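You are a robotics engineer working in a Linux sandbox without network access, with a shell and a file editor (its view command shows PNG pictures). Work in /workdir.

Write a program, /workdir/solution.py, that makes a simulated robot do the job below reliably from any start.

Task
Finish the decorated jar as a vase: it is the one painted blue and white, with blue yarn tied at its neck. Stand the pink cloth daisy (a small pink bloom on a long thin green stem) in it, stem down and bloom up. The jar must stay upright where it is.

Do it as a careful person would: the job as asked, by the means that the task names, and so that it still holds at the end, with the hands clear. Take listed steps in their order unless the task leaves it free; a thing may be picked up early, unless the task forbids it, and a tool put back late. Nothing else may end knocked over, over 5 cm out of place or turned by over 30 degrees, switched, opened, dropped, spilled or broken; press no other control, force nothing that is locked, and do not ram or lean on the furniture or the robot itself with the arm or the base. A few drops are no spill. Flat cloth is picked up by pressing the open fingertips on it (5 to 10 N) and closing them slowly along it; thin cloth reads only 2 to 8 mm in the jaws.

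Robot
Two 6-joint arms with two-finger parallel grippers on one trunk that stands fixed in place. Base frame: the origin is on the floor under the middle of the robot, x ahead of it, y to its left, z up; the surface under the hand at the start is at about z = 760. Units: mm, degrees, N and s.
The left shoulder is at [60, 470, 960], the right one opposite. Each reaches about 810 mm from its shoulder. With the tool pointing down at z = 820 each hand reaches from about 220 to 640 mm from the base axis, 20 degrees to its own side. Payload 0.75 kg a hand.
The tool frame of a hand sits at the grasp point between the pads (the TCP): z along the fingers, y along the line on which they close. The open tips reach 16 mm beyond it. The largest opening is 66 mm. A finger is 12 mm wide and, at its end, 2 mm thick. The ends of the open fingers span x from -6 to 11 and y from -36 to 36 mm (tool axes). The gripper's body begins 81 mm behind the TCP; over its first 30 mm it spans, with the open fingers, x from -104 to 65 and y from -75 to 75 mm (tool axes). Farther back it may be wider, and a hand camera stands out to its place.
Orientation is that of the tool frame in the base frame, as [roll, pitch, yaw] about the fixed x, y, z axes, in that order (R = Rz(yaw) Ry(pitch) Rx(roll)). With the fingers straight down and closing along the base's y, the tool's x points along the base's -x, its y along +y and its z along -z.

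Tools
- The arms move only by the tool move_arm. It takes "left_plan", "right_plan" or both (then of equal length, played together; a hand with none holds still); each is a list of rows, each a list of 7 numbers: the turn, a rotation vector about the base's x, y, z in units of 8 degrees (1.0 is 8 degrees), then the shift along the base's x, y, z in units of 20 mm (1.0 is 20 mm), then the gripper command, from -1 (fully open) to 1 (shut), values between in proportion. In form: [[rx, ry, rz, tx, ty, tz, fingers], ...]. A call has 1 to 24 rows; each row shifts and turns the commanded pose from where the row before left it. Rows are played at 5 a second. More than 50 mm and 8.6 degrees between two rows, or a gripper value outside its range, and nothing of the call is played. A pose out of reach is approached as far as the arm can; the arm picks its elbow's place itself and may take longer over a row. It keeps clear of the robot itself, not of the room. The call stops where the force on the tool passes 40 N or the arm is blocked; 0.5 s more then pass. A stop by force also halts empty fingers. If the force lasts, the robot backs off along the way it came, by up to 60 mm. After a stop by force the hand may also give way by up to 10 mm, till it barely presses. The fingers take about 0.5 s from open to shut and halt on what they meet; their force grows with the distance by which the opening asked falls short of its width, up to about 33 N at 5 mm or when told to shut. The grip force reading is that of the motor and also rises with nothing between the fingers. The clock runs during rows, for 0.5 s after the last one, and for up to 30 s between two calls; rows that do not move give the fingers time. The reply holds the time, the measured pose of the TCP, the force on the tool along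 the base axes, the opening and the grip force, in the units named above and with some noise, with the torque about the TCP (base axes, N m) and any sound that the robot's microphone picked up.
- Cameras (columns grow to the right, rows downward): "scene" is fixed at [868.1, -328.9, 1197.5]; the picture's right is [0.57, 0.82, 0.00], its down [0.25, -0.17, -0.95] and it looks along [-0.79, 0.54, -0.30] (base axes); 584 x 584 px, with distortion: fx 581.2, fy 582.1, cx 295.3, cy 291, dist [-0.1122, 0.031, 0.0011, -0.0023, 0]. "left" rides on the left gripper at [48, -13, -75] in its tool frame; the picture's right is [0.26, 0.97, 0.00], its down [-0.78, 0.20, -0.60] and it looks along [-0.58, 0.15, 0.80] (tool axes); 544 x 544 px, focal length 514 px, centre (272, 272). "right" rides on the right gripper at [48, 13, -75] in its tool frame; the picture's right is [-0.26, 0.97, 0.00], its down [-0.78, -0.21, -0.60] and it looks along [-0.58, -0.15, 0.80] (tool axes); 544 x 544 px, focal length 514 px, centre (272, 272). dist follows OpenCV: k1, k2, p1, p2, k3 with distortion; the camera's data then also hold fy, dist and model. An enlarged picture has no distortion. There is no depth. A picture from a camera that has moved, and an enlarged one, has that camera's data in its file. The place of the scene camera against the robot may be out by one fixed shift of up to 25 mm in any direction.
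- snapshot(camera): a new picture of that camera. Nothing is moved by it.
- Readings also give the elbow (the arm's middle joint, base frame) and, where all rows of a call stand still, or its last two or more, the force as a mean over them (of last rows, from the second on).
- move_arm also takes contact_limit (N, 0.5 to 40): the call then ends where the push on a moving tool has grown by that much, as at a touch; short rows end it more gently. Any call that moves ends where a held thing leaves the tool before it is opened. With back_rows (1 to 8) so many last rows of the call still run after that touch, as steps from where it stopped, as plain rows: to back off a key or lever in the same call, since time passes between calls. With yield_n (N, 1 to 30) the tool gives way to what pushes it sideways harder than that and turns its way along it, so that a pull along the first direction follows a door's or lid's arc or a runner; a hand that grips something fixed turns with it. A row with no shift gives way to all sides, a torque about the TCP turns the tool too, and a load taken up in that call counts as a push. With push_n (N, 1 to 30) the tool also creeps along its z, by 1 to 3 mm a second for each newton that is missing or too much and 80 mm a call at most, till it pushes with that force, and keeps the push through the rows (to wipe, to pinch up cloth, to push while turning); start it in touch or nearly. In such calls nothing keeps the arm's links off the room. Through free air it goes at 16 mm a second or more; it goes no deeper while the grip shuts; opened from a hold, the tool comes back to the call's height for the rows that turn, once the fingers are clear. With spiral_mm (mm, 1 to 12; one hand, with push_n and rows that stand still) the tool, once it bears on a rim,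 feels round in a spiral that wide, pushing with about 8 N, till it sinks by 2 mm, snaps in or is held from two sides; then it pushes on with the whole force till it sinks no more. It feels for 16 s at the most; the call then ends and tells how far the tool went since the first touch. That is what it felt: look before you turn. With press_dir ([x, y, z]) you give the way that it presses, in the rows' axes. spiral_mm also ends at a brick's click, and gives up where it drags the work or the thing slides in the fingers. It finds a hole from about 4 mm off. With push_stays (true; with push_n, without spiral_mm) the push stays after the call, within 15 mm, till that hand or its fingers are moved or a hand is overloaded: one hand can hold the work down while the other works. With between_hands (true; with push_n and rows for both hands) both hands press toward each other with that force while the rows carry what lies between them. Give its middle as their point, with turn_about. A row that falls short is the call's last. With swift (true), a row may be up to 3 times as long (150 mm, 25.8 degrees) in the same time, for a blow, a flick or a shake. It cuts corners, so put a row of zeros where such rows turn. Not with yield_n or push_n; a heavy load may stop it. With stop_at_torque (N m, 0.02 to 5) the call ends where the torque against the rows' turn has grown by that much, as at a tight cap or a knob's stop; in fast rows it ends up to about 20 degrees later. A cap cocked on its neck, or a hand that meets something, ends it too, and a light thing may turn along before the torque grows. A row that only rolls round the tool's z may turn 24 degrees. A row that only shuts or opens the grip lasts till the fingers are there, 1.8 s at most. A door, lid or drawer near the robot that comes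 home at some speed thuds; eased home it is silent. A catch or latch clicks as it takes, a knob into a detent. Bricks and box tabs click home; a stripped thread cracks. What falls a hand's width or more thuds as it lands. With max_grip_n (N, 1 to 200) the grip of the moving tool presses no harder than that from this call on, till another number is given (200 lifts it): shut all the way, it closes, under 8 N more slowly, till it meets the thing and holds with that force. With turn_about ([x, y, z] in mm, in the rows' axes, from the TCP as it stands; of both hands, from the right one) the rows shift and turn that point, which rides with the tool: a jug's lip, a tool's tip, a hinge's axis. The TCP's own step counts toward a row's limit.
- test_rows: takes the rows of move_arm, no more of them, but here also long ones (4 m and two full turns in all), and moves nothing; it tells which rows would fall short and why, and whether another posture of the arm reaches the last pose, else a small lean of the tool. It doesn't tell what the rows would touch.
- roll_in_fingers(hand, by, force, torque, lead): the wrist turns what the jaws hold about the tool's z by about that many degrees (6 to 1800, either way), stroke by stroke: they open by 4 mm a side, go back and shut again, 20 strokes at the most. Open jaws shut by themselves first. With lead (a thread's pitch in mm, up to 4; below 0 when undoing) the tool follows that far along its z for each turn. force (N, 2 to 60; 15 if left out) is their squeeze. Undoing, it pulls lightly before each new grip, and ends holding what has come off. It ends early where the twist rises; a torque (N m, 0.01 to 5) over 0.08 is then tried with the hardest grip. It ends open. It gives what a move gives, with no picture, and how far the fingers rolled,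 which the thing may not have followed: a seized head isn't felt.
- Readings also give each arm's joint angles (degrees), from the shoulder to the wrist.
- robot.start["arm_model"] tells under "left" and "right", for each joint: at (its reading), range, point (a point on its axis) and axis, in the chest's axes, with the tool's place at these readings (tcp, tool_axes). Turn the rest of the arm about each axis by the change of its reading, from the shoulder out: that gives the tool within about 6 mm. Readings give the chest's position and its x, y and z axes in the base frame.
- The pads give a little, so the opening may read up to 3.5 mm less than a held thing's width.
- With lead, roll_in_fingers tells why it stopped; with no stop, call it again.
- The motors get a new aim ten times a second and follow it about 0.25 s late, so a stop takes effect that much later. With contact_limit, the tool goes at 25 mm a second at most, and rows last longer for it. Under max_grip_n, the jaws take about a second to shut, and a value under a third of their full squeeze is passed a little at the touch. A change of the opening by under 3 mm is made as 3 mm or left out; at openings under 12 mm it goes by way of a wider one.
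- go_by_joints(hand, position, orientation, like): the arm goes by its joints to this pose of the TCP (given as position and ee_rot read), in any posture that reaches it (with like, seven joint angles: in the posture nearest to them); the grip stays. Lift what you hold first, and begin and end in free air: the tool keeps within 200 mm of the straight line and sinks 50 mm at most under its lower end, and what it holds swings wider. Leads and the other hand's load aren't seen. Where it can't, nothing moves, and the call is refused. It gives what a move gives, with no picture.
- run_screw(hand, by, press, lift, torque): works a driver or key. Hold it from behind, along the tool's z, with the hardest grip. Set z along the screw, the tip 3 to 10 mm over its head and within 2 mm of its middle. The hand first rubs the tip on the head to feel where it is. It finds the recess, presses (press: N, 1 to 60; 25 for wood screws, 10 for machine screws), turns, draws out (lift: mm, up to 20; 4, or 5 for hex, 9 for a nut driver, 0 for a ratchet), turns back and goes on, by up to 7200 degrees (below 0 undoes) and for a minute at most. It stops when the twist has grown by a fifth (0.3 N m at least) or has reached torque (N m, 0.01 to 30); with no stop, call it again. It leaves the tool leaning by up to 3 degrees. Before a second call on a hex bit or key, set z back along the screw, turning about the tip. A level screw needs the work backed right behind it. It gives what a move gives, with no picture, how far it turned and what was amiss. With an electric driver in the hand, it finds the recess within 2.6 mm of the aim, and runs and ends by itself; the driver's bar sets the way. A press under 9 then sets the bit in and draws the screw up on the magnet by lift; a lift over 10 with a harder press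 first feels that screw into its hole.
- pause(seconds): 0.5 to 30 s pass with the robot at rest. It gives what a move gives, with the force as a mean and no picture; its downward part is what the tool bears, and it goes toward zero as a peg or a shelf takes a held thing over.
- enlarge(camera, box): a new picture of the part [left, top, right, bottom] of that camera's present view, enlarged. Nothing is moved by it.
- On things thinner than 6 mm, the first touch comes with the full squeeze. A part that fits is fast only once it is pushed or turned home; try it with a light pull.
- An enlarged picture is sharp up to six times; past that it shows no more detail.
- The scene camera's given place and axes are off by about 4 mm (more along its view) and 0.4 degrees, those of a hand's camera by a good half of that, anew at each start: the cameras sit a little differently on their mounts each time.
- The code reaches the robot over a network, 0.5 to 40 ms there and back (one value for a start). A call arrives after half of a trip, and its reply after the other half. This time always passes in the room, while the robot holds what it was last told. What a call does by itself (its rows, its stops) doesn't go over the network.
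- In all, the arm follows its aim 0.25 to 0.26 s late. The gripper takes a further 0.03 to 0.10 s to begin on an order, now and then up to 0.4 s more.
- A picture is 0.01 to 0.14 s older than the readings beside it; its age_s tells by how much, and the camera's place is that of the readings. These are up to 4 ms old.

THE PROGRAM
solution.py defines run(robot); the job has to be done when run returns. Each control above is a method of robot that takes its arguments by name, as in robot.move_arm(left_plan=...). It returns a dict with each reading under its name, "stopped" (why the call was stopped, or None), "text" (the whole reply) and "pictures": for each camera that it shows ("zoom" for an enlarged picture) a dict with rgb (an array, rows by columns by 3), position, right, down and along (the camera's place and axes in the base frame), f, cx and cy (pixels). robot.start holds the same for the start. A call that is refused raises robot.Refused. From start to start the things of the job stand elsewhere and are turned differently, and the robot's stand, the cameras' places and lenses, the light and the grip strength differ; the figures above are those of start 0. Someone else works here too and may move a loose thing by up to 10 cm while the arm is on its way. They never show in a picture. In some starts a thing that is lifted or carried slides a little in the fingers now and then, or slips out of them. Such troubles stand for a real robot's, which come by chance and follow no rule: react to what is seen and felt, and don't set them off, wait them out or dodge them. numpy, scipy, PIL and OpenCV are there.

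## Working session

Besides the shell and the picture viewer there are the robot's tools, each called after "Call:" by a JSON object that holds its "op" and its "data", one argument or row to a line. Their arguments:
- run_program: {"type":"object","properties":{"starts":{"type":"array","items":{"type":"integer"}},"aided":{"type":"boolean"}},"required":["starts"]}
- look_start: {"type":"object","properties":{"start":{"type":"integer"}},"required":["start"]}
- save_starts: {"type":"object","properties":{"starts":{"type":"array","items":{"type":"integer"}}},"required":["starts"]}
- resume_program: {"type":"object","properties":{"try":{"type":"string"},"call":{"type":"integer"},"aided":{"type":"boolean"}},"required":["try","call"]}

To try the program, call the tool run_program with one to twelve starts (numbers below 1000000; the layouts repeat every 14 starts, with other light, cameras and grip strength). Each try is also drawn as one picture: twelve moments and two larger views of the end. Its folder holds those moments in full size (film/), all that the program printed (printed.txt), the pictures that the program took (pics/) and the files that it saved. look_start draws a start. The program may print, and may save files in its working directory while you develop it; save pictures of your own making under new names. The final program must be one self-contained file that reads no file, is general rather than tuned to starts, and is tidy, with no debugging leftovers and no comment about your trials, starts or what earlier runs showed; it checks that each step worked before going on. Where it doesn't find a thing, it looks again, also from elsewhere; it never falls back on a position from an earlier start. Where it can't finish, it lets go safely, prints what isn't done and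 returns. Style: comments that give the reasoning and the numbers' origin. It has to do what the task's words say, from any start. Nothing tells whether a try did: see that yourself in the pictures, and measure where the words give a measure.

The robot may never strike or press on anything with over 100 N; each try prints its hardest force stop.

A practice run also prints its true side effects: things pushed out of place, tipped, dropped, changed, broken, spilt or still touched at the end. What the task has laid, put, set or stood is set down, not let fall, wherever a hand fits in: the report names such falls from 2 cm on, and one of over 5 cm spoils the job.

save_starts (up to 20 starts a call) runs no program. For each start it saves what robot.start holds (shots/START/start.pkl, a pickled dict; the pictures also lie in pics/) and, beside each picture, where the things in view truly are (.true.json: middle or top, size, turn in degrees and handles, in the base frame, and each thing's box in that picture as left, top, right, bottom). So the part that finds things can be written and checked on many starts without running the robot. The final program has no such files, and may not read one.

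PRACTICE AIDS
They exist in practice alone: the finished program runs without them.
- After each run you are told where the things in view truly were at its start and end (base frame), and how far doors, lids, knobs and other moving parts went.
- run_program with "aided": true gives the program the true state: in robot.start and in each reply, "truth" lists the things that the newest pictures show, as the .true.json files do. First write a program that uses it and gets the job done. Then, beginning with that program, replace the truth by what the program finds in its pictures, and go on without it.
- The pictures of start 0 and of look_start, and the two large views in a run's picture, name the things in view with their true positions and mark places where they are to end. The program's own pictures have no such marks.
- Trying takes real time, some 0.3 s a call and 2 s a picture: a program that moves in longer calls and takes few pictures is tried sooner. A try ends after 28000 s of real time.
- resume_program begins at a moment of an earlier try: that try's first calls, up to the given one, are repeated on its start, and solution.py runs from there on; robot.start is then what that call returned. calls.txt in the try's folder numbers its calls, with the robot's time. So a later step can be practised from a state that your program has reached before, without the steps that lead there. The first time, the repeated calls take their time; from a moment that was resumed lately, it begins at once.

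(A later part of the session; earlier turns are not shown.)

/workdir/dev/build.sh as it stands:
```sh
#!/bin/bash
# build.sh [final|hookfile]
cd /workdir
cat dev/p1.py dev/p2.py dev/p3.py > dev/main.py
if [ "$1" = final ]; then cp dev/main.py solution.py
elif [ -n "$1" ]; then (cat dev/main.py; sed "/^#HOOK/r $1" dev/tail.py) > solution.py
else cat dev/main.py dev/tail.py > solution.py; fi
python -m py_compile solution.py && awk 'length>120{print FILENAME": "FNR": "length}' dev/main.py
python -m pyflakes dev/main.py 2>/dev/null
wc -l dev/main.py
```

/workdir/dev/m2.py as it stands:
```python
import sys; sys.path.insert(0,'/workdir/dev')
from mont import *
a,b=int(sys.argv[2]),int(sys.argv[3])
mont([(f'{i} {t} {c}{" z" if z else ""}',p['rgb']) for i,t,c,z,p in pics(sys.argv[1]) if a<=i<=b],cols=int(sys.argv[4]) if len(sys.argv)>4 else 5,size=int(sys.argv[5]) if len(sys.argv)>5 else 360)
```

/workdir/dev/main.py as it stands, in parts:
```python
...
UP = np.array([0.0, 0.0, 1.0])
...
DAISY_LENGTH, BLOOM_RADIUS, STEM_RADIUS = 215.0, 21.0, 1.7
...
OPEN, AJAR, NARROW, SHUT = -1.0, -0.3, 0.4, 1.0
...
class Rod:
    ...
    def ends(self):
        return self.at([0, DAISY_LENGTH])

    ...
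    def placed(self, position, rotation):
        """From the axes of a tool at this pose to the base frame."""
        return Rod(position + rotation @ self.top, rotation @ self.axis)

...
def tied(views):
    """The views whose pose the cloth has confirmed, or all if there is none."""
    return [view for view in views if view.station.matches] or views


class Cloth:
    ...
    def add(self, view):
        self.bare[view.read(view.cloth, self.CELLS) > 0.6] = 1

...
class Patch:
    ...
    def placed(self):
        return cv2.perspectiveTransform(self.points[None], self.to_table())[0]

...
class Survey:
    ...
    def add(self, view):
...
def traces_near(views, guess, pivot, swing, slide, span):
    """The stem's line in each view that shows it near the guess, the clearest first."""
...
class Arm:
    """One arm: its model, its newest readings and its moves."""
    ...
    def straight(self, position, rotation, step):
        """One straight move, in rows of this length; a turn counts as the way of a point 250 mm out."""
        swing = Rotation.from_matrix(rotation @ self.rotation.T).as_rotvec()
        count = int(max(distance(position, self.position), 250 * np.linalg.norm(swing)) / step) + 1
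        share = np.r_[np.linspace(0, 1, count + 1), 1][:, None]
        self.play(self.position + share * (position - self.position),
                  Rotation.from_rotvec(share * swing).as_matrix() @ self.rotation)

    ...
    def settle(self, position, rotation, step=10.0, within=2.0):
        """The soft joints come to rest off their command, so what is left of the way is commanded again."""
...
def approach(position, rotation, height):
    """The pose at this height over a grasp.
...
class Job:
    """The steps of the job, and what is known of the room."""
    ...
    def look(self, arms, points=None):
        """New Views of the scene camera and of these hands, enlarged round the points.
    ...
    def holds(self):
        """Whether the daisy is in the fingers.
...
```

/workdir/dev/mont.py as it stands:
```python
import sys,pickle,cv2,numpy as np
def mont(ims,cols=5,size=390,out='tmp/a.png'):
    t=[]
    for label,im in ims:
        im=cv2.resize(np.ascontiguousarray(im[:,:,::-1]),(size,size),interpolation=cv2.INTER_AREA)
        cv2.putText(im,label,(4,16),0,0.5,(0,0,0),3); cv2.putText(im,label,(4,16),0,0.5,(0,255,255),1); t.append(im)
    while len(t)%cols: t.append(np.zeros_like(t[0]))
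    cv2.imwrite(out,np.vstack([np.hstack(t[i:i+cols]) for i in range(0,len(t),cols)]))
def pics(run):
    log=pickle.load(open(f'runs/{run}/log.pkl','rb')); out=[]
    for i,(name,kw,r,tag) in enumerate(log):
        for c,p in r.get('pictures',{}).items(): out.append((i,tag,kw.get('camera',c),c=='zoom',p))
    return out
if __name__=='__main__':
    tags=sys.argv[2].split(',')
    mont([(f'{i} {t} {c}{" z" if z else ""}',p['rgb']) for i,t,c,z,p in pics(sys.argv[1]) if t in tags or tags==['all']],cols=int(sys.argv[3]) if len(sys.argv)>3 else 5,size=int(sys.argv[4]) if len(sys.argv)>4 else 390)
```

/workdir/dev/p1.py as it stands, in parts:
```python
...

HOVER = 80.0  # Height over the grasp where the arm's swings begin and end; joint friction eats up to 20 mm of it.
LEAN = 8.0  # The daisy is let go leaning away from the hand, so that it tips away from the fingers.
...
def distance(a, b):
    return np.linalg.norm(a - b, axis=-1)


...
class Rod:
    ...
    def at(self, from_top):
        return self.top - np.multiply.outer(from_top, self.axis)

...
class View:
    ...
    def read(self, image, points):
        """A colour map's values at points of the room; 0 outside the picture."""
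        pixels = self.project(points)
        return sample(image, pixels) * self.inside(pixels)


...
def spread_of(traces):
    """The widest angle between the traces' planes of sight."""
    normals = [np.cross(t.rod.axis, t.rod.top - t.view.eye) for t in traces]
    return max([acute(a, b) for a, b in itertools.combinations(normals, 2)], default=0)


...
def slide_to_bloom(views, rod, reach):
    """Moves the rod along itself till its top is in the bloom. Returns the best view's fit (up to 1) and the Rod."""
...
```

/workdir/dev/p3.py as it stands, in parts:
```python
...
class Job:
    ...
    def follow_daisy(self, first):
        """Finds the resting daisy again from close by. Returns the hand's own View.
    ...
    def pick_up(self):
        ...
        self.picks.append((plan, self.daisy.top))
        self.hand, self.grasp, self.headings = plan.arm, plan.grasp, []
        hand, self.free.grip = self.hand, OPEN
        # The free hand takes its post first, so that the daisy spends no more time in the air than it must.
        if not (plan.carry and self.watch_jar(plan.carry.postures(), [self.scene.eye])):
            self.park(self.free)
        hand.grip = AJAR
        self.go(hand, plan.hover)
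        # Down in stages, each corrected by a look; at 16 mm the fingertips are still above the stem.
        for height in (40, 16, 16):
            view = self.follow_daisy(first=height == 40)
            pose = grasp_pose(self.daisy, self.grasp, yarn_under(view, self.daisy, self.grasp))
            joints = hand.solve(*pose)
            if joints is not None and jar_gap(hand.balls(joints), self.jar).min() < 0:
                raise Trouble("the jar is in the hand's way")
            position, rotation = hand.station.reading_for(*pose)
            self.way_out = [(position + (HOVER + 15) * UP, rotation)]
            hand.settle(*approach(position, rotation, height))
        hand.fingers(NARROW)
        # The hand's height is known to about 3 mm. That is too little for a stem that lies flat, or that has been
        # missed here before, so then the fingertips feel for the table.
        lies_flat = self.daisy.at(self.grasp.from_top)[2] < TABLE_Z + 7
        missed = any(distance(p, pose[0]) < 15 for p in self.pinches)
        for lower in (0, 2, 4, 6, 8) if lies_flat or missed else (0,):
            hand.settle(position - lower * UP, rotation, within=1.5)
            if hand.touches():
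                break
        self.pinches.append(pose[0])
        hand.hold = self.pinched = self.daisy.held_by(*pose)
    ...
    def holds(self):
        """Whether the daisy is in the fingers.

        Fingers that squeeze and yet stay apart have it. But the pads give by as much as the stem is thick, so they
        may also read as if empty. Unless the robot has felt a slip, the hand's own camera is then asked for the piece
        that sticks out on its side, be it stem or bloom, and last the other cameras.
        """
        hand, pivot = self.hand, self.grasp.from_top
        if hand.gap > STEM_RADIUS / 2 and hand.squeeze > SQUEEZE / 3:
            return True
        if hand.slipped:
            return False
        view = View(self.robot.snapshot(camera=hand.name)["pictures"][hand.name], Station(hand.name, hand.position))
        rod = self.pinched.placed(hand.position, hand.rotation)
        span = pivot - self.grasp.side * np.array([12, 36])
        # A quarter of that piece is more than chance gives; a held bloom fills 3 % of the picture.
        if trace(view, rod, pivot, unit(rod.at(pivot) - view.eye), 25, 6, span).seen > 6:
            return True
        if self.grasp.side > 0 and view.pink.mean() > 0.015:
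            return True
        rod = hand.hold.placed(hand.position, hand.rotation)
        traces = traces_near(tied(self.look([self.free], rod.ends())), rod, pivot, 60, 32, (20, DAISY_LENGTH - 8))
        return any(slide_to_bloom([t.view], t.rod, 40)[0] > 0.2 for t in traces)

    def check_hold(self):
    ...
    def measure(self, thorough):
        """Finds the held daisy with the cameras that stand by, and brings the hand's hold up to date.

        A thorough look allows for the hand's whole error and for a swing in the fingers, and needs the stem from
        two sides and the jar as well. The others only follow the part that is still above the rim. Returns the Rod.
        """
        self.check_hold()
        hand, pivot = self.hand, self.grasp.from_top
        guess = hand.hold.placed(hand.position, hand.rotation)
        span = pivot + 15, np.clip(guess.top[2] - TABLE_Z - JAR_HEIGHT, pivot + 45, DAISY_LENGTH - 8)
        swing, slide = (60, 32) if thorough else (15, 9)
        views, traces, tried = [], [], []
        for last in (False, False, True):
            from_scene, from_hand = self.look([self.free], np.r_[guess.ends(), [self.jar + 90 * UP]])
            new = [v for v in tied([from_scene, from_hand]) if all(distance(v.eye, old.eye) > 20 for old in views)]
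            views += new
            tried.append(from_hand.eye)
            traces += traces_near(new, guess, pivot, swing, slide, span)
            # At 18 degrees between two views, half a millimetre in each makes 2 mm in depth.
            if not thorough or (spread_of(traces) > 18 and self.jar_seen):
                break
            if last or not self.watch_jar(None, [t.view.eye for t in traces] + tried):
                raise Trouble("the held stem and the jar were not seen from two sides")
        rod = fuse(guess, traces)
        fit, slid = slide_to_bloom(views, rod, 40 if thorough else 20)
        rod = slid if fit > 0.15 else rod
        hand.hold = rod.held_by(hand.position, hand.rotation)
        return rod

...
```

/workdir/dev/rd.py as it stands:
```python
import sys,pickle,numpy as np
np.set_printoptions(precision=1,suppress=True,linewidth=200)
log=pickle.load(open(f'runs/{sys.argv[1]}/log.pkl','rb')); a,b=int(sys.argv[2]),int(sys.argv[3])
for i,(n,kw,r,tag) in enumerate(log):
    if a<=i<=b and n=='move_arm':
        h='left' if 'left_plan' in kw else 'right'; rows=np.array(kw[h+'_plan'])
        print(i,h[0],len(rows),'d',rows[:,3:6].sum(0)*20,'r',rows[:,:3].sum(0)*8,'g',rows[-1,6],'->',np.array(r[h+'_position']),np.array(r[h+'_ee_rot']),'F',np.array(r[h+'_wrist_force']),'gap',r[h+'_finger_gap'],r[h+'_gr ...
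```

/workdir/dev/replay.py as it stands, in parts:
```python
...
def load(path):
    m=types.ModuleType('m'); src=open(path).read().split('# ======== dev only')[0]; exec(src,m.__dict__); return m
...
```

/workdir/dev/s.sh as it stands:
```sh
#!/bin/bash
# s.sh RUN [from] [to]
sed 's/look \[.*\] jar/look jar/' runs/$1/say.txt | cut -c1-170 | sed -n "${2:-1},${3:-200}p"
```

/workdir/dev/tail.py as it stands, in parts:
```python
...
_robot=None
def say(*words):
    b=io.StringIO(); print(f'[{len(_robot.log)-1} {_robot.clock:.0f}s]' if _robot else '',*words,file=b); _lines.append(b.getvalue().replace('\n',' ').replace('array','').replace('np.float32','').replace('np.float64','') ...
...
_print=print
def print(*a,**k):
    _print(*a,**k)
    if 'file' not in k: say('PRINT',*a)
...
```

```bash
cd /workdir && dev/s.sh 024_start14 1 45 | grep -v 'look jar'; python dev/rd.py 024_start14 25 45; python dev/m2.py 024_start14 12 42 5 330
```

```text
[5 2s]     bloom 0.14 slid 10.6 
[5 2s]    resting scene 0 [[717.   58.5 930.4]  [859.8  56.8 769.7]] 
[6 2s]     bloom 0.0 slid 0.0 
[6 2s]    resting left 0 [[737.   52.8 922.5]  [688.6 -81.5 761.7]] 
[7 2s]     bloom 0.04 slid 3.7 
[7 2s]    resting right 0 [[723.9  63.6 925.2]  [840.1 146.5 764.4]] 
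[8 2s]     bloom 0.13 slid -6.2 
[8 2s]    resting scene 0 [[616.3 555.8 779. ]  [754.4 719.7 761.2]] 
[9 2s]     bloom 0.52 slid -7.9 
[9 2s]    resting scene 173 [[453.4 225.4 778.8]  [454.6  11.2 761. ]] 
[9 2s]     bloom 0.64 slid 3.4 
[9 2s]    resting left 56 [[452.9 220.8 779.8]  [450.7   6.6 762. ]] 
[9 2s] spot [[453.4 225.4 778.8]  [454.6  11.2 761. ]] 
[9 2s] plan (25, 'left', (32, -1, 5, 0), 340) cpu 0.3 
[10 10s] aim right True [ 42.4 -44.1 121.8   5.7  74.6 -23.7] 
[17 16s]     traces ['l'] [('l', 37, 58)] spread 0 
[17 16s]     traces ['s', 'r'] [('s', 182, 189), ('r', 105, 189)] spread 77 
[17 16s]     bloom 0.68 slid 2.5 
[17 16s]   lying moved [-0.3 -5.6  1.1] height [17.3  0.7] 
[19 20s]     settle left [-0.9  0.   0.5] calls 2 
[23 22s]     traces ['l'] [('l', 47, 53)] spread 0 
[23 22s]     traces ['s'] [('s', 146, 189)] spread 0 
[23 22s]     bloom 0.14 slid 30.0 
[23 22s]   lying moved [-18.1  14.6  -5.1] height [12.2  1.2] 
[27 27s]     settle left [-1.  -0.4 -2.5] calls 4 
[31 28s]     traces ['l'] [('l', 29, 44)] spread 0 
[31 28s]     traces ['s'] [('s', 155, 189)] spread 0 
[31 28s]     bloom 0.33 slid 29.4 
[31 28s]   lying moved [-4.3 44.7 -0.5] height [11.8  3. ] 
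[33 31s]     settle left [0.  0.5 0.6] calls 2 
[34 33s] fingers 0.4 gap 20.1 at [431.  250.6 794. ] 
[38 37s]     settle left [ 1.8 -0.7  1.4] calls 4 
[39 40s] fingers 1.0 gap 0.0 at [431.1 250.4 777.4] 
[44 43s]     bloom 0.0 slid 0.0 
[50 44s]     traces ['s', 'r'] [('s', 169, 187), ('r', 126, 187)] spread 86 
[50 44s]     bloom 0.12 slid 3.6 
[50 44s]     bloom 0.11 slid -6.3 
[50 44s] holds False gap 0.0 calls 6 
[52 48s]     settle left [0.3 1.4 0.2] calls 2 
25 l 3 d [ 6.1 -1.9 16.9] r [-1.4 -1.7  0.3] g -0.3 -> [433.8 206.8 792.4] [-178.6   -3.5  -83.8] F [ 2.9 -2.3 -9.4] gap 42.9 0.1 
26 l 2 d [ 0.7 -1.   1.9] r [ 0.1 -0.3 -0.4] g -0.3 -> [436.  206.6 796.7] [-177.9   -3.7  -83.9] F [11.4 -6.6 -5.3] gap 42.9 0.1 
27 l 2 d [-1.5 -0.8 -2.4] r [ 0.2  0.4 -0.3] g -0.3 -> [435.5 206.2 796.8] [-178.1   -3.7  -84.2] F [-1.5  1.  -6.2] gap 42.9 0.0 
32 l 6 d [-4.5 44.7 -2.8] r [-0.1  0.3  0.3] g -0.3 -> [429.9 246.8 793.5] [-178.4   -3.6  -84.1] F [12.7 -8.4 -6.7] gap 42.9 0.0 
33 l 2 d [1.2 4.  0.8] r [-0.3 -0.2  0.2] g -0.3 -> [431.1 250.3 793.7] [-178.6   -4.1  -83.7] F [12.6 -9.1 -6.4] gap 42.9 0.0 
34 l 6 d [0. 0. 0.] r [0. 0. 0.] g 0.4 -> [431.  250.6 794. ] [-178.6   -4.1  -83.6] F [11.5 -7.2 -6.4] gap 20.1 0.1 
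35 l 3 d [  0.1   0.2 -15.7] r [ 0.2 -0.3 -0.3] g 0.4 -> [435.5 249.5 792.4] [-176.9   -4.8  -84. ] F [ 3.5 -2.1  3.3] gap 20.1 0.0 
36 l 3 d [ -4.4   1.3 -14.1] r [0.8 1.5 0. ] g 0.4 -> [432.6 251.7 779.4] [-177.7   -4.1  -83.8] F [ 5.  -0.2  5.2] gap 20.1 0.1 
37 l 2 d [-1.5 -0.9 -1.1] r [ 0.2  0.6 -0.1] g 0.4 -> [428.  253.3 776. ] [-178.9   -3.5  -84. ] F [-11.4   7.    3. ] gap 20.1 0.1 
38 l 2 d [ 3.1 -2.5  2.3] r [-0.3 -0.7  0.1] g 0.4 -> [429.3 251.5 776.9] [-178.7   -3.8  -83.9] F [-9.9  6.   4.6] gap 20.1 0.1 
39 l 6 d [0. 0. 0.] r [0. 0. 0.] g 1.0 -> [431.1 250.4 777.4] [-178.4   -3.9  -83.9] F [-4.1  3.2  2.6] gap 0.0 20.2 
40 l 9 d [ 0.   0.4 95.9] r [ 0.  -0.1  0. ] g 1.0 -> [427.1 252.5 858.7] [-179.6   -2.9  -83.9] F [-1.4  1.6 -8.2] gap 0.0 20.4 
```

View /workdir/tmp/a.png

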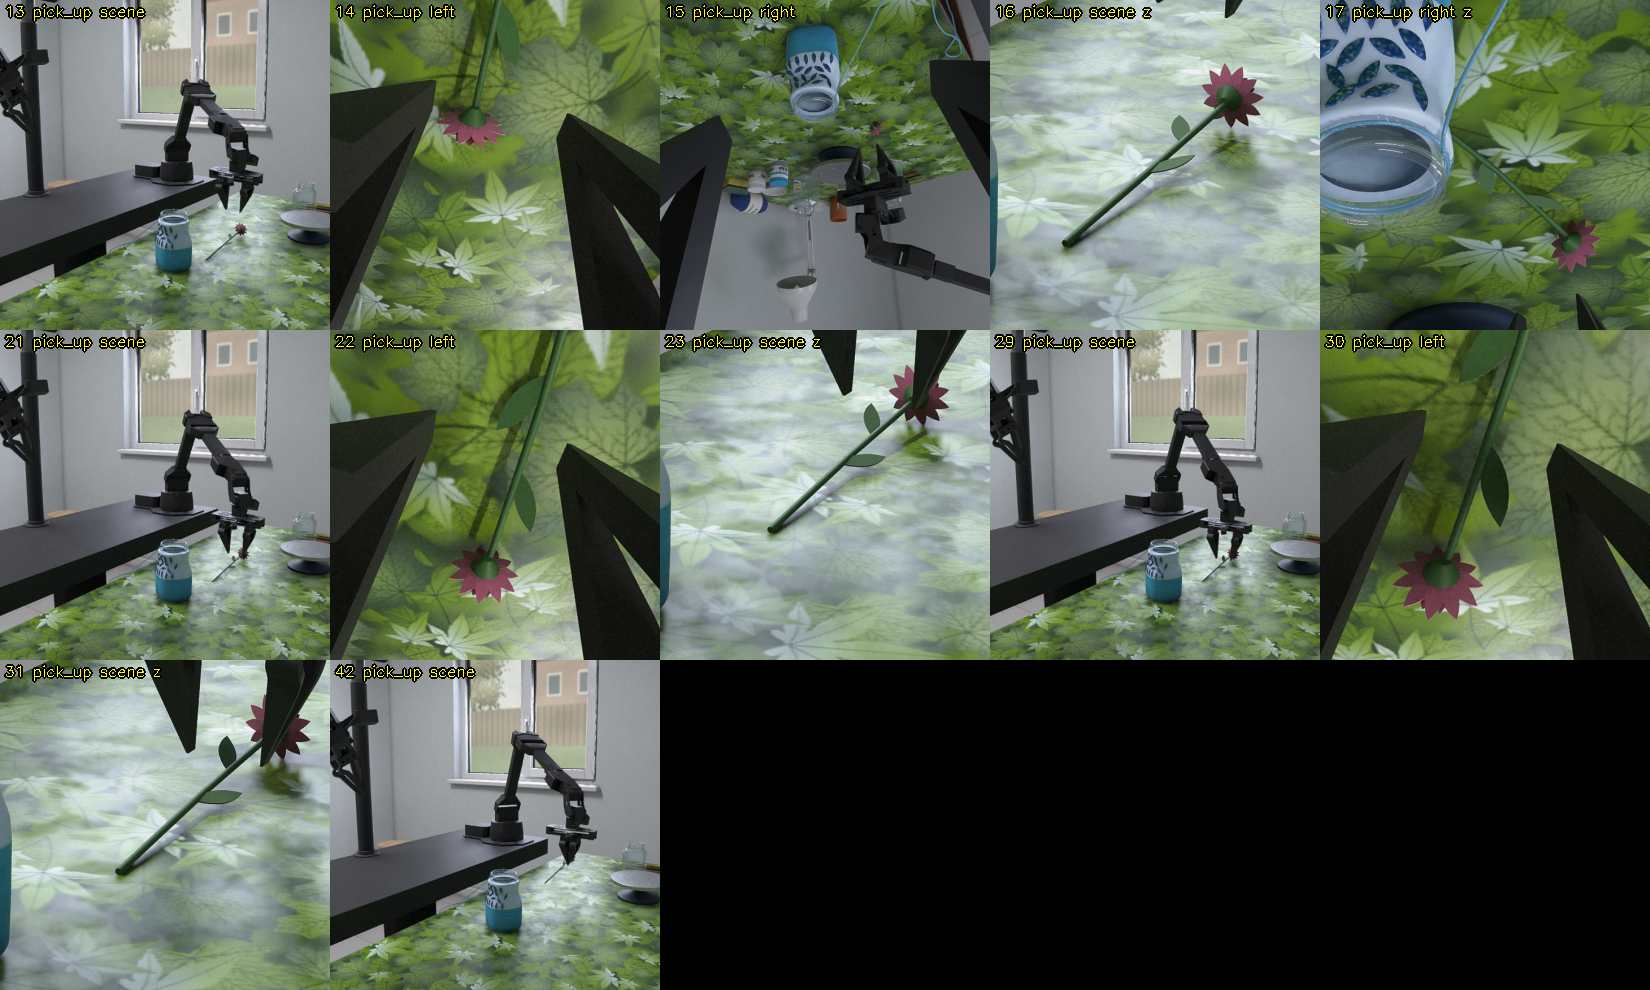

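```bash
cd /workdir && python dev/m2.py 024_start14 42 51 4 420; dev/s.sh 024_start14 45 75 | grep -v 'look jar'
```

```text
[52 48s]     settle left [0.3 1.4 0.2] calls 2 
[54 52s] fingers -0.3 gap 42.9 at [429.6 251.6 784.9] 
[55 54s] PUT DOWN 
[55 54s] PRINT Trouble: the daisy did not come up with the fingers 
[60 55s]     bloom 0.14 slid -8.2 
[60 55s]    resting scene 0 [[616.4 556.1 778.8]  [754.5 719.9 761. ]] 
[61 55s]     bloom 0.59 slid -5.3 
[61 55s]    resting scene 162 [[438.4 288.  779.1]  [446.6  73.9 761.3]] 
[61 55s]     bloom 0.42 slid 4.6 
[61 55s]    resting left 31 [[443.8 283.3 779.9]  [431.8  69.4 762.1]] 
[62 55s]     bloom 0.49 slid -2.8 
[62 55s]    resting right 135 [[439.9 281.5 779.3]  [448.6  67.5 761.5]] 
[62 55s] spot [[438.4 288.  779.1]  [446.6  73.9 761.3]] 
[62 55s] plan (25, 'left', (32, -1, 5, 0), 340) cpu 0.2 
[63 58s] aim right True [ 44.5 -44.7 123.3   3.2  72.8 -21.6] 
[70 60s]     traces ['l'] [('l', 41, 63)] spread 0 
[70 60s]     traces ['s', 'r'] [('s', 164, 189), ('r', 156, 189)] spread 78 
[70 60s]     bloom 0.66 slid 8.6 
[70 60s]   lying moved [ 2.9 -7.3  2.1] height [18.5  0.6] 
[72 65s]     settle left [-0.4  0.  -0. ] calls 2 
[76 66s]     traces ['l'] [('l', 38, 53)] spread 0 
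[76 66s]     traces ['s'] [('s', 167, 189)] spread 0 
[76 66s]     bloom 0.64 slid 2.2 
[76 66s]   lying moved [-0.1 -0.1  0.4] height [18.9  0.4] 
[77 68s]     settle left [ 0.5  1.1 -1.6] calls 1 
[81 69s]     traces ['l'] [('l', 35, 44)] spread 0 
[81 69s]     traces ['s'] [('s', 165, 189)] spread 0 
```

View /workdir/tmp/a.png

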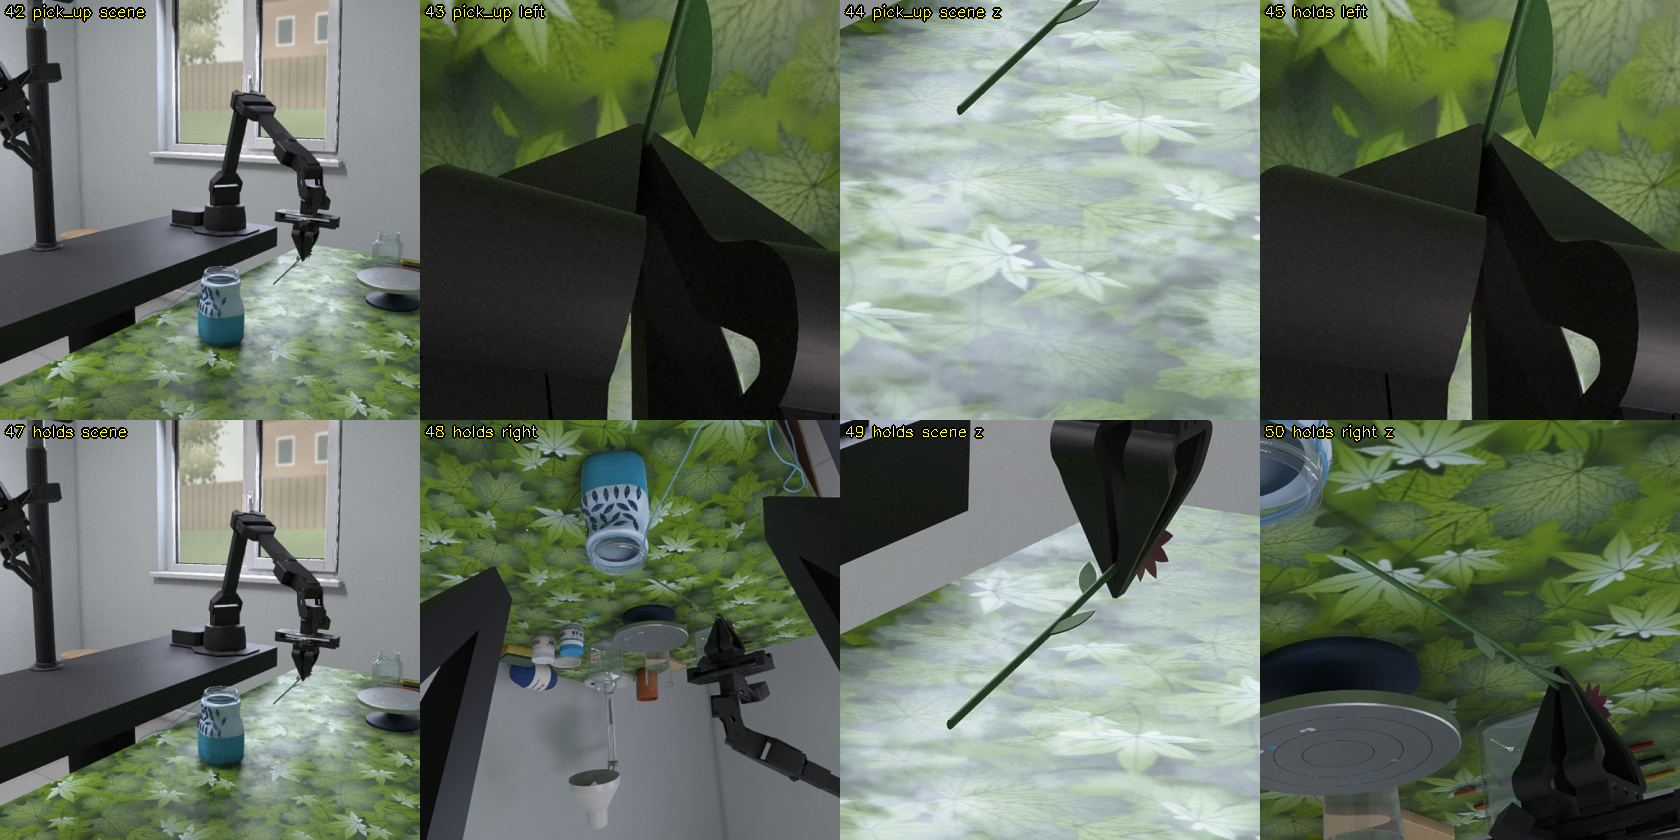

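```bash
cd /workdir && python - <<'E'
def sub(p,a,b):
    s=open(p).read(); assert s.count(a)==1,(p,a); open(p,'w').write(s.replace(a,b))
sub('dev/p3.py','''        return any(slide_to_bloom([t.view], t.rod, 40)[0] > 0.2 for t in traces)
''','''        # A stem from one side could be one that lies behind the hand, so it needs its bloom or a second side.
        return spread_of(traces) > APART or any(slide_to_bloom([t.view], t.rod, 40)[0] > 0.2 for t in traces)
''')
sub('dev/p3.py','''            # At 18 degrees between two views, half a millimetre in each makes 2 mm in depth.
            if not thorough or (spread_of(traces) > 18 and self.jar_seen):
''','''            if not thorough or (spread_of(traces) > APART and self.jar_seen):
''')
sub('dev/p1.py','''HOVER = 80.0 ''','''APART = 18.0  # With this angle between two views, half a millimetre in each makes 2 mm in depth.
HOVER = 80.0 ''')
sub('dev/p3.py','''        # Down in stages, each corrected by a look; at 16 mm the fingertips are still above the stem.
        for height in (40, 16, 16):
            view = self.follow_daisy(first=height == 40)
''','''        # Down in stages, each corrected by a look, till a look from the lowest one moves the grasp by less than the
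        # narrowed fingers allow. At 16 mm the fingertips are still above the stem.
        for stage, height in enumerate((40, 16, 16, 16, 16)):
            before = self.daisy.at(self.grasp.from_top)
            view = self.follow_daisy(first=stage == 0)
''')
sub('dev/p3.py','''            hand.settle(*approach(position, rotation, height))
''','''            hand.settle(*approach(position, rotation, height))
            if stage > 1 and distance(before, self.daisy.at(self.grasp.from_top)) < 8:
                break
''')
import glob,re,numpy as np
v=[]
for f in sorted(glob.glob('runs/0[12][0-9]*/say.txt')):
    if f<'runs/015': continue
    last=None
    for l in open(f):
        if 'lying moved' in l: last=np.linalg.norm(np.array(re.findall(r'-?\d+\.?\d*',l.split('moved')[1].split('height')[0]),float))
        if 'fingers 0.4' in l and last is not None: v.append((round(last,1),f.split('/')[1])); last=None
v.sort(); print(len(v),np.percentile([a for a,b in v],[50,90,95]),v[-8:])
E
dev/build.sh
```

```text
134 [1.   2.1  3.17] [(np.float64(3.1), '017_start222'), (np.float64(3.3), '017_start166'), (np.float64(3.7), '024_start22'), (np.float64(3.8), '022_start0'), (np.float64(4.7), '016_start124'), (np.float64(5.8), '016_start96'), (np.float64(27.4), '018_start0'), (np.float64(44.9), '024_start14')]
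1448 dev/main.py
```

```bash
cd /workdir && cat > dev/h_holds.py <<'E'
# hook: the first pinch is made to miss; after each lift, the far cameras' verdict on the hold is printed beside the truth
_fi=Arm.fingers; _n=[0]
def _f(s,grip,**k):
    if grip==SHUT:
        _n[0]+=1
        if _n[0]==1: s.straight(s.position+22*UP,s.rotation,8)
    return _fi(s,grip,**k)
Arm.fingers=_f
_bo=Job.back_out; _done=set()
def _b(s):
    _bo(s)
    hand=s.hand
    if hand.hold and _n[0] not in _done:
        _done.add(_n[0])
        rod=hand.hold.placed(hand.position,hand.rotation)
        t=traces_near(tied(s.look([s.free],rod.ends())),rod,s.grasp.from_top,60,32,(20,DAISY_LENGTH-8))
        z=[round(x['middle'][2]) for x in _robot.log[-1][2].get('truth',[]) if 'daisy' in x.get('name','') and 'middle' in x]
        _print('HOOK pinch',_n[0],'true z',z,'traces',[round(x.seen) for x in t],'spread',round(spread_of(t)),'bloom',[round(float(slide_to_bloom([x.view],x.rod,40)[0]),2) for x in t],'holds',s.holds())
Job.back_out=_b
E
dev/build.sh dev/h_holds.py; python - <<'E'
import pickle
log=pickle.load(open('/workdir/runs/024_start14/log.pkl','rb')); print(log[0][2]['truth'][:2] if isinstance(log[0][2]['truth'],list) else str(log[0][2]['truth'])[:500])
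E
```

```text
1448 dev/main.py
[{'name': 'cloth daisy', 'centre': [455.0, 115.0, 781.0], 'size': [215.0, 42.0, 43.0], 'yaw': 91.0, 'tilt': 0, 'foot_top_z': [759.0, 802.0]}, {'name': 'leaf-patterned jar', 'centre': [405.0, -64.0, 827.0], 'size': [81.0, 81.0, 135.0], 'yaw': -32.0, 'tilt': 0, 'foot_top_z': [760.0, 895.0]}]
```

```bash
cd /workdir && sed -i "s/round(x\['middle'\]\[2\])/round(x['centre'][2])/; s/ and 'middle' in x//" dev/h_holds.py && dev/build.sh dev/h_holds.py
```

```text
1448 dev/main.py
```

Call:
{"op": "run_program", "data": {
  "starts": [28,29,30,31,32,33,34,35,36,37,39,41],
  "aided": true
}}

```text
start 28: the program ran to its end; ended at 75 s after 87 calls; force stops 0; side effects: none; picture: runs/025_start28/film.png
truly, at the start (base frame, mm): cloth daisy middle [455.0, 115.0, 781.0], turned 91.0 degrees; leaf-patterned jar middle [405.0, -64.0, 827.0], turned -32.0 degrees; banding wheel head middle [630.0, 320.0, 814.0], turned to -0.0 degrees (shut 0.0, open 360.0)
truly, at the end (base frame, mm): cloth daisy middle [405.0, -66.0, 869.0], turned -16.0 degrees; leaf-patterned jar middle [405.0, -64.0, 827.0], turned -32.0 degrees
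truly, parts that move: banding wheel head turns from 0 (shut) to 360 (open) degrees: -0 at the start, -0 to -0 on the way, -0 at the end
HOOK pinch 1 true z [871] traces [124, 117] spread 80 bloom [0.54, 0.36] holds True
The daisy stands in the jar.
cpu 6

start 29: the program ran to its end; ended at 72 s after 84 calls; force stops 0; side effects: none; picture: runs/025_start29/film.png
truly, at the start (base frame, mm): cloth daisy middle [404.0, 233.0, 781.0], turned -93.0 degrees; leaf-patterned jar middle [536.0, -87.0, 827.0], turned 67.0 degrees; banding wheel head middle [630.0, 320.0, 814.0], turned to -0.0 degrees (shut 0.0, open 360.0)
truly, at the end (base frame, mm): cloth daisy middle [538.0, -85.0, 868.0], turned -64.0 degrees; leaf-patterned jar middle [536.0, -87.0, 827.0], turned 67.0 degrees; length of yarn middle [592.0, -238.0, 767.0]; banding wheel head middle [630.0, 320.0, 814.0], turned to -0.0 degrees (shut 0.0, open 360.0)
truly, parts that move: banding wheel head turns from 0 (shut) to 360 (open) degrees: -0 at the start, -0 to -0 on the way, -0 at the end; white tea light button slides from 0 (shut) to 2 (open) mm: -0 at the start, -0 to -0 on the way, -0 at the end
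HOOK pinch 1 true z [868] traces [151] spread 0 bloom [0.18] holds True
The daisy stands in the jar.
cpu 7

start 30: the program ran to its end; ended at 114 s after 134 calls; force stops 0; side effects: none; picture: runs/025_start30/film.png
truly, at the start (base frame, mm): cloth daisy middle [216.0, -702.0, 781.0], turned -162.0 degrees; leaf-patterned jar middle [34.0, -927.0, 827.0], turned 44.0 degrees
truly, at the end (base frame, mm): cloth daisy middle [32.0, -933.0, 867.0], turned -177.0 degrees; leaf-patterned jar middle [34.0, -927.0, 827.0], turned 44.0 degrees; length of yarn middle [26.0, -1088.0, 767.0]; banding wheel head middle [420.0, -1030.0, 814.0], turned to -0.0 degrees (shut 0.0, open 360.0); banding wheel middle [420.0, -1030.0, 781.0], turned 180.0 degrees; blue paint pot lid middle [345.0, -1205.0, 818.0], turned -170.0 degrees
truly, parts that move: banding wheel head turns from 0 (shut) to 360 (open) degrees: -0 at the start, -0 to -0 on the way, -0 at the end
HOOK pinch 1 true z [781] traces [] spread 0 bloom [] holds True
Trouble: the daisy did not come up with the fingers
HOOK pinch 2 true z [861] traces [124, 103] spread 72 bloom [0.06, 0.0] holds True
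The daisy stands in the jar.
cpu 16

start 31: the program ran to its end; ended at 81 s after 90 calls; force stops 0; side effects: none; picture: runs/025_start31/film.png
truly, at the start (base frame, mm): cloth daisy middle [390.0, 196.0, 780.0], turned -137.0 degrees; leaf-patterned jar middle [545.0, 79.0, 827.0], turned 99.0 degrees; length of yarn middle [465.0, 102.0, 767.0]
truly, at the end (base frame, mm): cloth daisy middle [549.0, 77.0, 869.0], turned -84.0 degrees; leaf-patterned jar middle [545.0, 79.0, 827.0], turned 99.0 degrees; length of yarn middle [465.0, 102.0, 767.0]
truly, parts that move: white tea light button slides from 0 (shut) to 2 (open) mm: -0 at the start, -0 to -0 on the way, -0 at the end; banding wheel head turns from 0 (shut) to 360 (open) degrees: -0 at the start, -0 to -0 on the way, -0 at the end
HOOK pinch 1 true z [870] traces [132] spread 0 bloom [0.19] holds True
The daisy stands in the jar.
cpu 12

start 32: the program ran to its end; ended at 82 s after 106 calls; force stops 0; side effects: none; picture: runs/025_start32/film.png
truly, at the start (base frame, mm): cloth daisy middle [406.0, 242.0, 781.0], turned -35.0 degrees; leaf-patterned jar middle [411.0, -44.0, 827.0], turned 176.0 degrees; length of yarn middle [536.0, 58.0, 767.0]
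truly, at the end (base frame, mm): cloth daisy middle [408.0, -46.0, 869.0], turned -97.0 degrees; leaf-patterned jar middle [411.0, -44.0, 827.0], turned 176.0 degrees; length of yarn middle [536.0, 58.0, 767.0]
truly, parts that move: banding wheel head turns from 0 (shut) to 360 (open) degrees: -0 at the start, -0 to -0 on the way, -0 at the end
HOOK pinch 1 true z [869] traces [137] spread 0 bloom [0.55] holds True
The daisy stands in the jar.
cpu 9

start 33: the program ran to its end; ended at 87 s after 109 calls; force stops 0; side effects: none; picture: runs/025_start33/film.png
truly, at the start (base frame, mm): cloth daisy middle [377.0, 164.0, 781.0], turned -150.0 degrees; leaf-patterned jar middle [488.0, -59.0, 827.0], turned -97.0 degrees; length of yarn middle [396.0, 74.0, 752.0]; banding wheel head middle [630.0, 320.0, 814.0], turned to -0.0 degrees (shut 0.0, open 360.0)
truly, at the end (base frame, mm): cloth daisy middle [491.0, -57.0, 868.0], turned -68.0 degrees; leaf-patterned jar middle [488.0, -59.0, 827.0], turned -97.0 degrees; length of yarn middle [396.0, 74.0, 752.0]; banding wheel head middle [630.0, 320.0, 814.0], turned to -0.0 degrees (shut 0.0, open 360.0)
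truly, parts that move: banding wheel head turns from 0 (shut) to 360 (open) degrees: -0 at the start, -0 to -0 on the way, -0 at the end
HOOK pinch 1 true z [879] traces [153] spread 0 bloom [0.15] holds True
The daisy stands in the jar.
cpu 9

start 34: the program ran to its end; ended at 76 s after 91 calls; force stops 0; side effects: none; picture: runs/025_start34/film.png
truly, at the start (base frame, mm): cloth daisy middle [498.0, 105.0, 781.0], turned 75.0 degrees; leaf-patterned jar middle [458.0, -85.0, 827.0], turned 63.0 degrees
truly, at the end (base frame, mm): cloth daisy middle [460.0, -84.0, 869.0], turned -56.0 degrees; leaf-patterned jar middle [458.0, -85.0, 827.0], turned 63.0 degrees; length of yarn middle [488.0, -241.0, 708.0]
truly, parts that move: banding wheel head turns from 0 (shut) to 360 (open) degrees: -0 at the start, -0 to -0 on the way, -0 at the end
HOOK pinch 1 true z [868] traces [143, 88] spread 83 bloom [0.09, 0.0] holds True
The daisy stands in the jar.
cpu 6

start 35: the program ran to its end; ended at 76 s after 96 calls; force stops 0; side effects: none; picture: runs/025_start35/film.png
truly, at the start (base frame, mm): cloth daisy middle [419.0, 76.0, 781.0], turned 98.0 degrees; leaf-patterned jar middle [443.0, -114.0, 827.0], turned 1.0 degrees; length of yarn middle [327.0, -226.0, 767.0]
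truly, at the end (base frame, mm): cloth daisy middle [443.0, -111.0, 868.0], turned -34.0 degrees; leaf-patterned jar middle [443.0, -114.0, 827.0], turned 1.0 degrees; length of yarn middle [327.0, -226.0, 767.0]
truly, parts that move: banding wheel head turns from 0 (shut) to 360 (open) degrees: -0 at the start, -0 to -0 on the way, -0 at the end
HOOK pinch 1 true z [873] traces [81, 57] spread 87 bloom [0.53, 0.0] holds True
The daisy stands in the jar.
cpu 6

start 36: the program ran to its end; ended at 70 s after 92 calls; force stops 0; side effects: none; picture: runs/025_start36/film.png
truly, at the start (base frame, mm): cloth daisy middle [459.0, 78.0, 781.0], turned 7.0 degrees; leaf-patterned jar middle [489.0, -51.0, 827.0], turned 152.0 degrees
truly, at the end (base frame, mm): cloth daisy middle [489.0, -57.0, 869.0], turned -25.0 degrees; leaf-patterned jar middle [489.0, -51.0, 827.0], turned 152.0 degrees; length of yarn middle [618.0, -169.0, 768.0]
truly, parts that move: banding wheel head turns from 0 (shut) to 360 (open) degrees: -0 at the start, -0 to -0 on the way, -0 at the end
HOOK pinch 1 true z [857] traces [157, 144] spread 69 bloom [0.06, 0.5] holds True
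The daisy stands in the jar.
cpu 8

start 37: the program ran to its end; ended at 74 s after 101 calls; force stops 0; side effects: none; picture: runs/025_start37/film.png
truly, at the start (base frame, mm): cloth daisy middle [333.0, 88.0, 781.0], turned -72.0 degrees; leaf-patterned jar middle [460.0, -29.0, 827.0], turned -79.0 degrees; length of yarn middle [317.0, 61.0, 761.0]
truly, at the end (base frame, mm): cloth daisy middle [475.0, -26.0, 867.0], turned -70.0 degrees; leaf-patterned jar middle [460.0, -29.0, 827.0], turned -79.0 degrees; length of yarn middle [317.0, 61.0, 761.0]
truly, parts that move: banding wheel head turns from 0 (shut) to 360 (open) degrees: -0 at the start, -0 to -0 on the way, -0 at the end
HOOK pinch 1 true z [871] traces [140, 89] spread 72 bloom [0.49, 0.42] holds True
The daisy stands in the jar.
cpu 7

start 39: the program ran to its end; ended at 76 s after 92 calls; force stops 0; side effects: none; picture: runs/025_start39/film.png
truly, at the start (base frame, mm): cloth daisy middle [443.0, 162.0, 781.0], turned -106.0 degrees; leaf-patterned jar middle [503.0, -88.0, 827.0], turned -121.0 degrees; length of yarn middle [468.0, 69.0, 762.0]
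truly, at the end (base frame, mm): cloth daisy middle [505.0, -88.0, 869.0], turned -41.0 degrees; leaf-patterned jar middle [503.0, -88.0, 827.0], turned -121.0 degrees; length of yarn middle [468.0, 69.0, 762.0]
truly, parts that move: banding wheel head turns from 0 (shut) to 360 (open) degrees: -0 at the start, -0 to -0 on the way, -0 at the end
HOOK pinch 1 true z [867] traces [154, 87] spread 77 bloom [0.1, 0.54] holds True
The daisy stands in the jar.
cpu 6

start 41: the program ran to its end; ended at 70 s after 81 calls; force stops 0; side effects: none; picture: runs/025_start41/film.png
truly, at the start (base frame, mm): cloth daisy middle [427.0, -12.0, 781.0], turned 146.0 degrees; leaf-patterned jar middle [479.0, -318.0, 827.0], turned 106.0 degrees; banding wheel head middle [630.0, 120.0, 814.0], turned to -0.0 degrees (shut 0.0, open 360.0)
truly, at the end (base frame, mm): cloth daisy middle [479.0, -318.0, 869.0], turned 88.0 degrees; leaf-patterned jar middle [479.0, -318.0, 827.0], turned 106.0 degrees; length of yarn middle [618.0, -401.0, 767.0]
truly, parts that move: banding wheel head turns from 0 (shut) to 360 (open) degrees: -0 at the start, -0 to -0 on the way, -0 at the end
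HOOK pinch 1 true z [865] traces [148, 28] spread 13 bloom [0.17, 0.0] holds True
The daisy stands in the jar.
cpu 5
```

```bash
cd /workdir && python - <<'E'
def sub(p,a,b):
    s=open(p).read(); assert s.count(a)==1,(p,a); open(p,'w').write(s.replace(a,b))
sub('dev/p3.py','''        # A stem from one side could be one that lies behind the hand, so it needs its bloom or a second side.
        return spread_of(traces) > APART or any(slide_to_bloom([t.view], t.rod, 40)[0] > 0.2 for t in traces)
''','''        # The fingers may hide the bloom; then it takes more stem than would stick out of the jar.
        return any(t.seen > 100 or slide_to_bloom([t.view], t.rod, 40)[0] > 0.2 for t in traces)
''')
sub('dev/p3.py','''            if not thorough or (spread_of(traces) > APART and self.jar_seen):
''','''            # At 18 degrees between two views, half a millimetre in each makes 2 mm in depth.
            if not thorough or (spread_of(traces) > 18 and self.jar_seen):
''')
sub('dev/p1.py','''APART = 18.0  # With this angle between two views, half a millimetre in each makes 2 mm in depth.
''','')
E
dev/build.sh
```

```text
1448 dev/main.py
```

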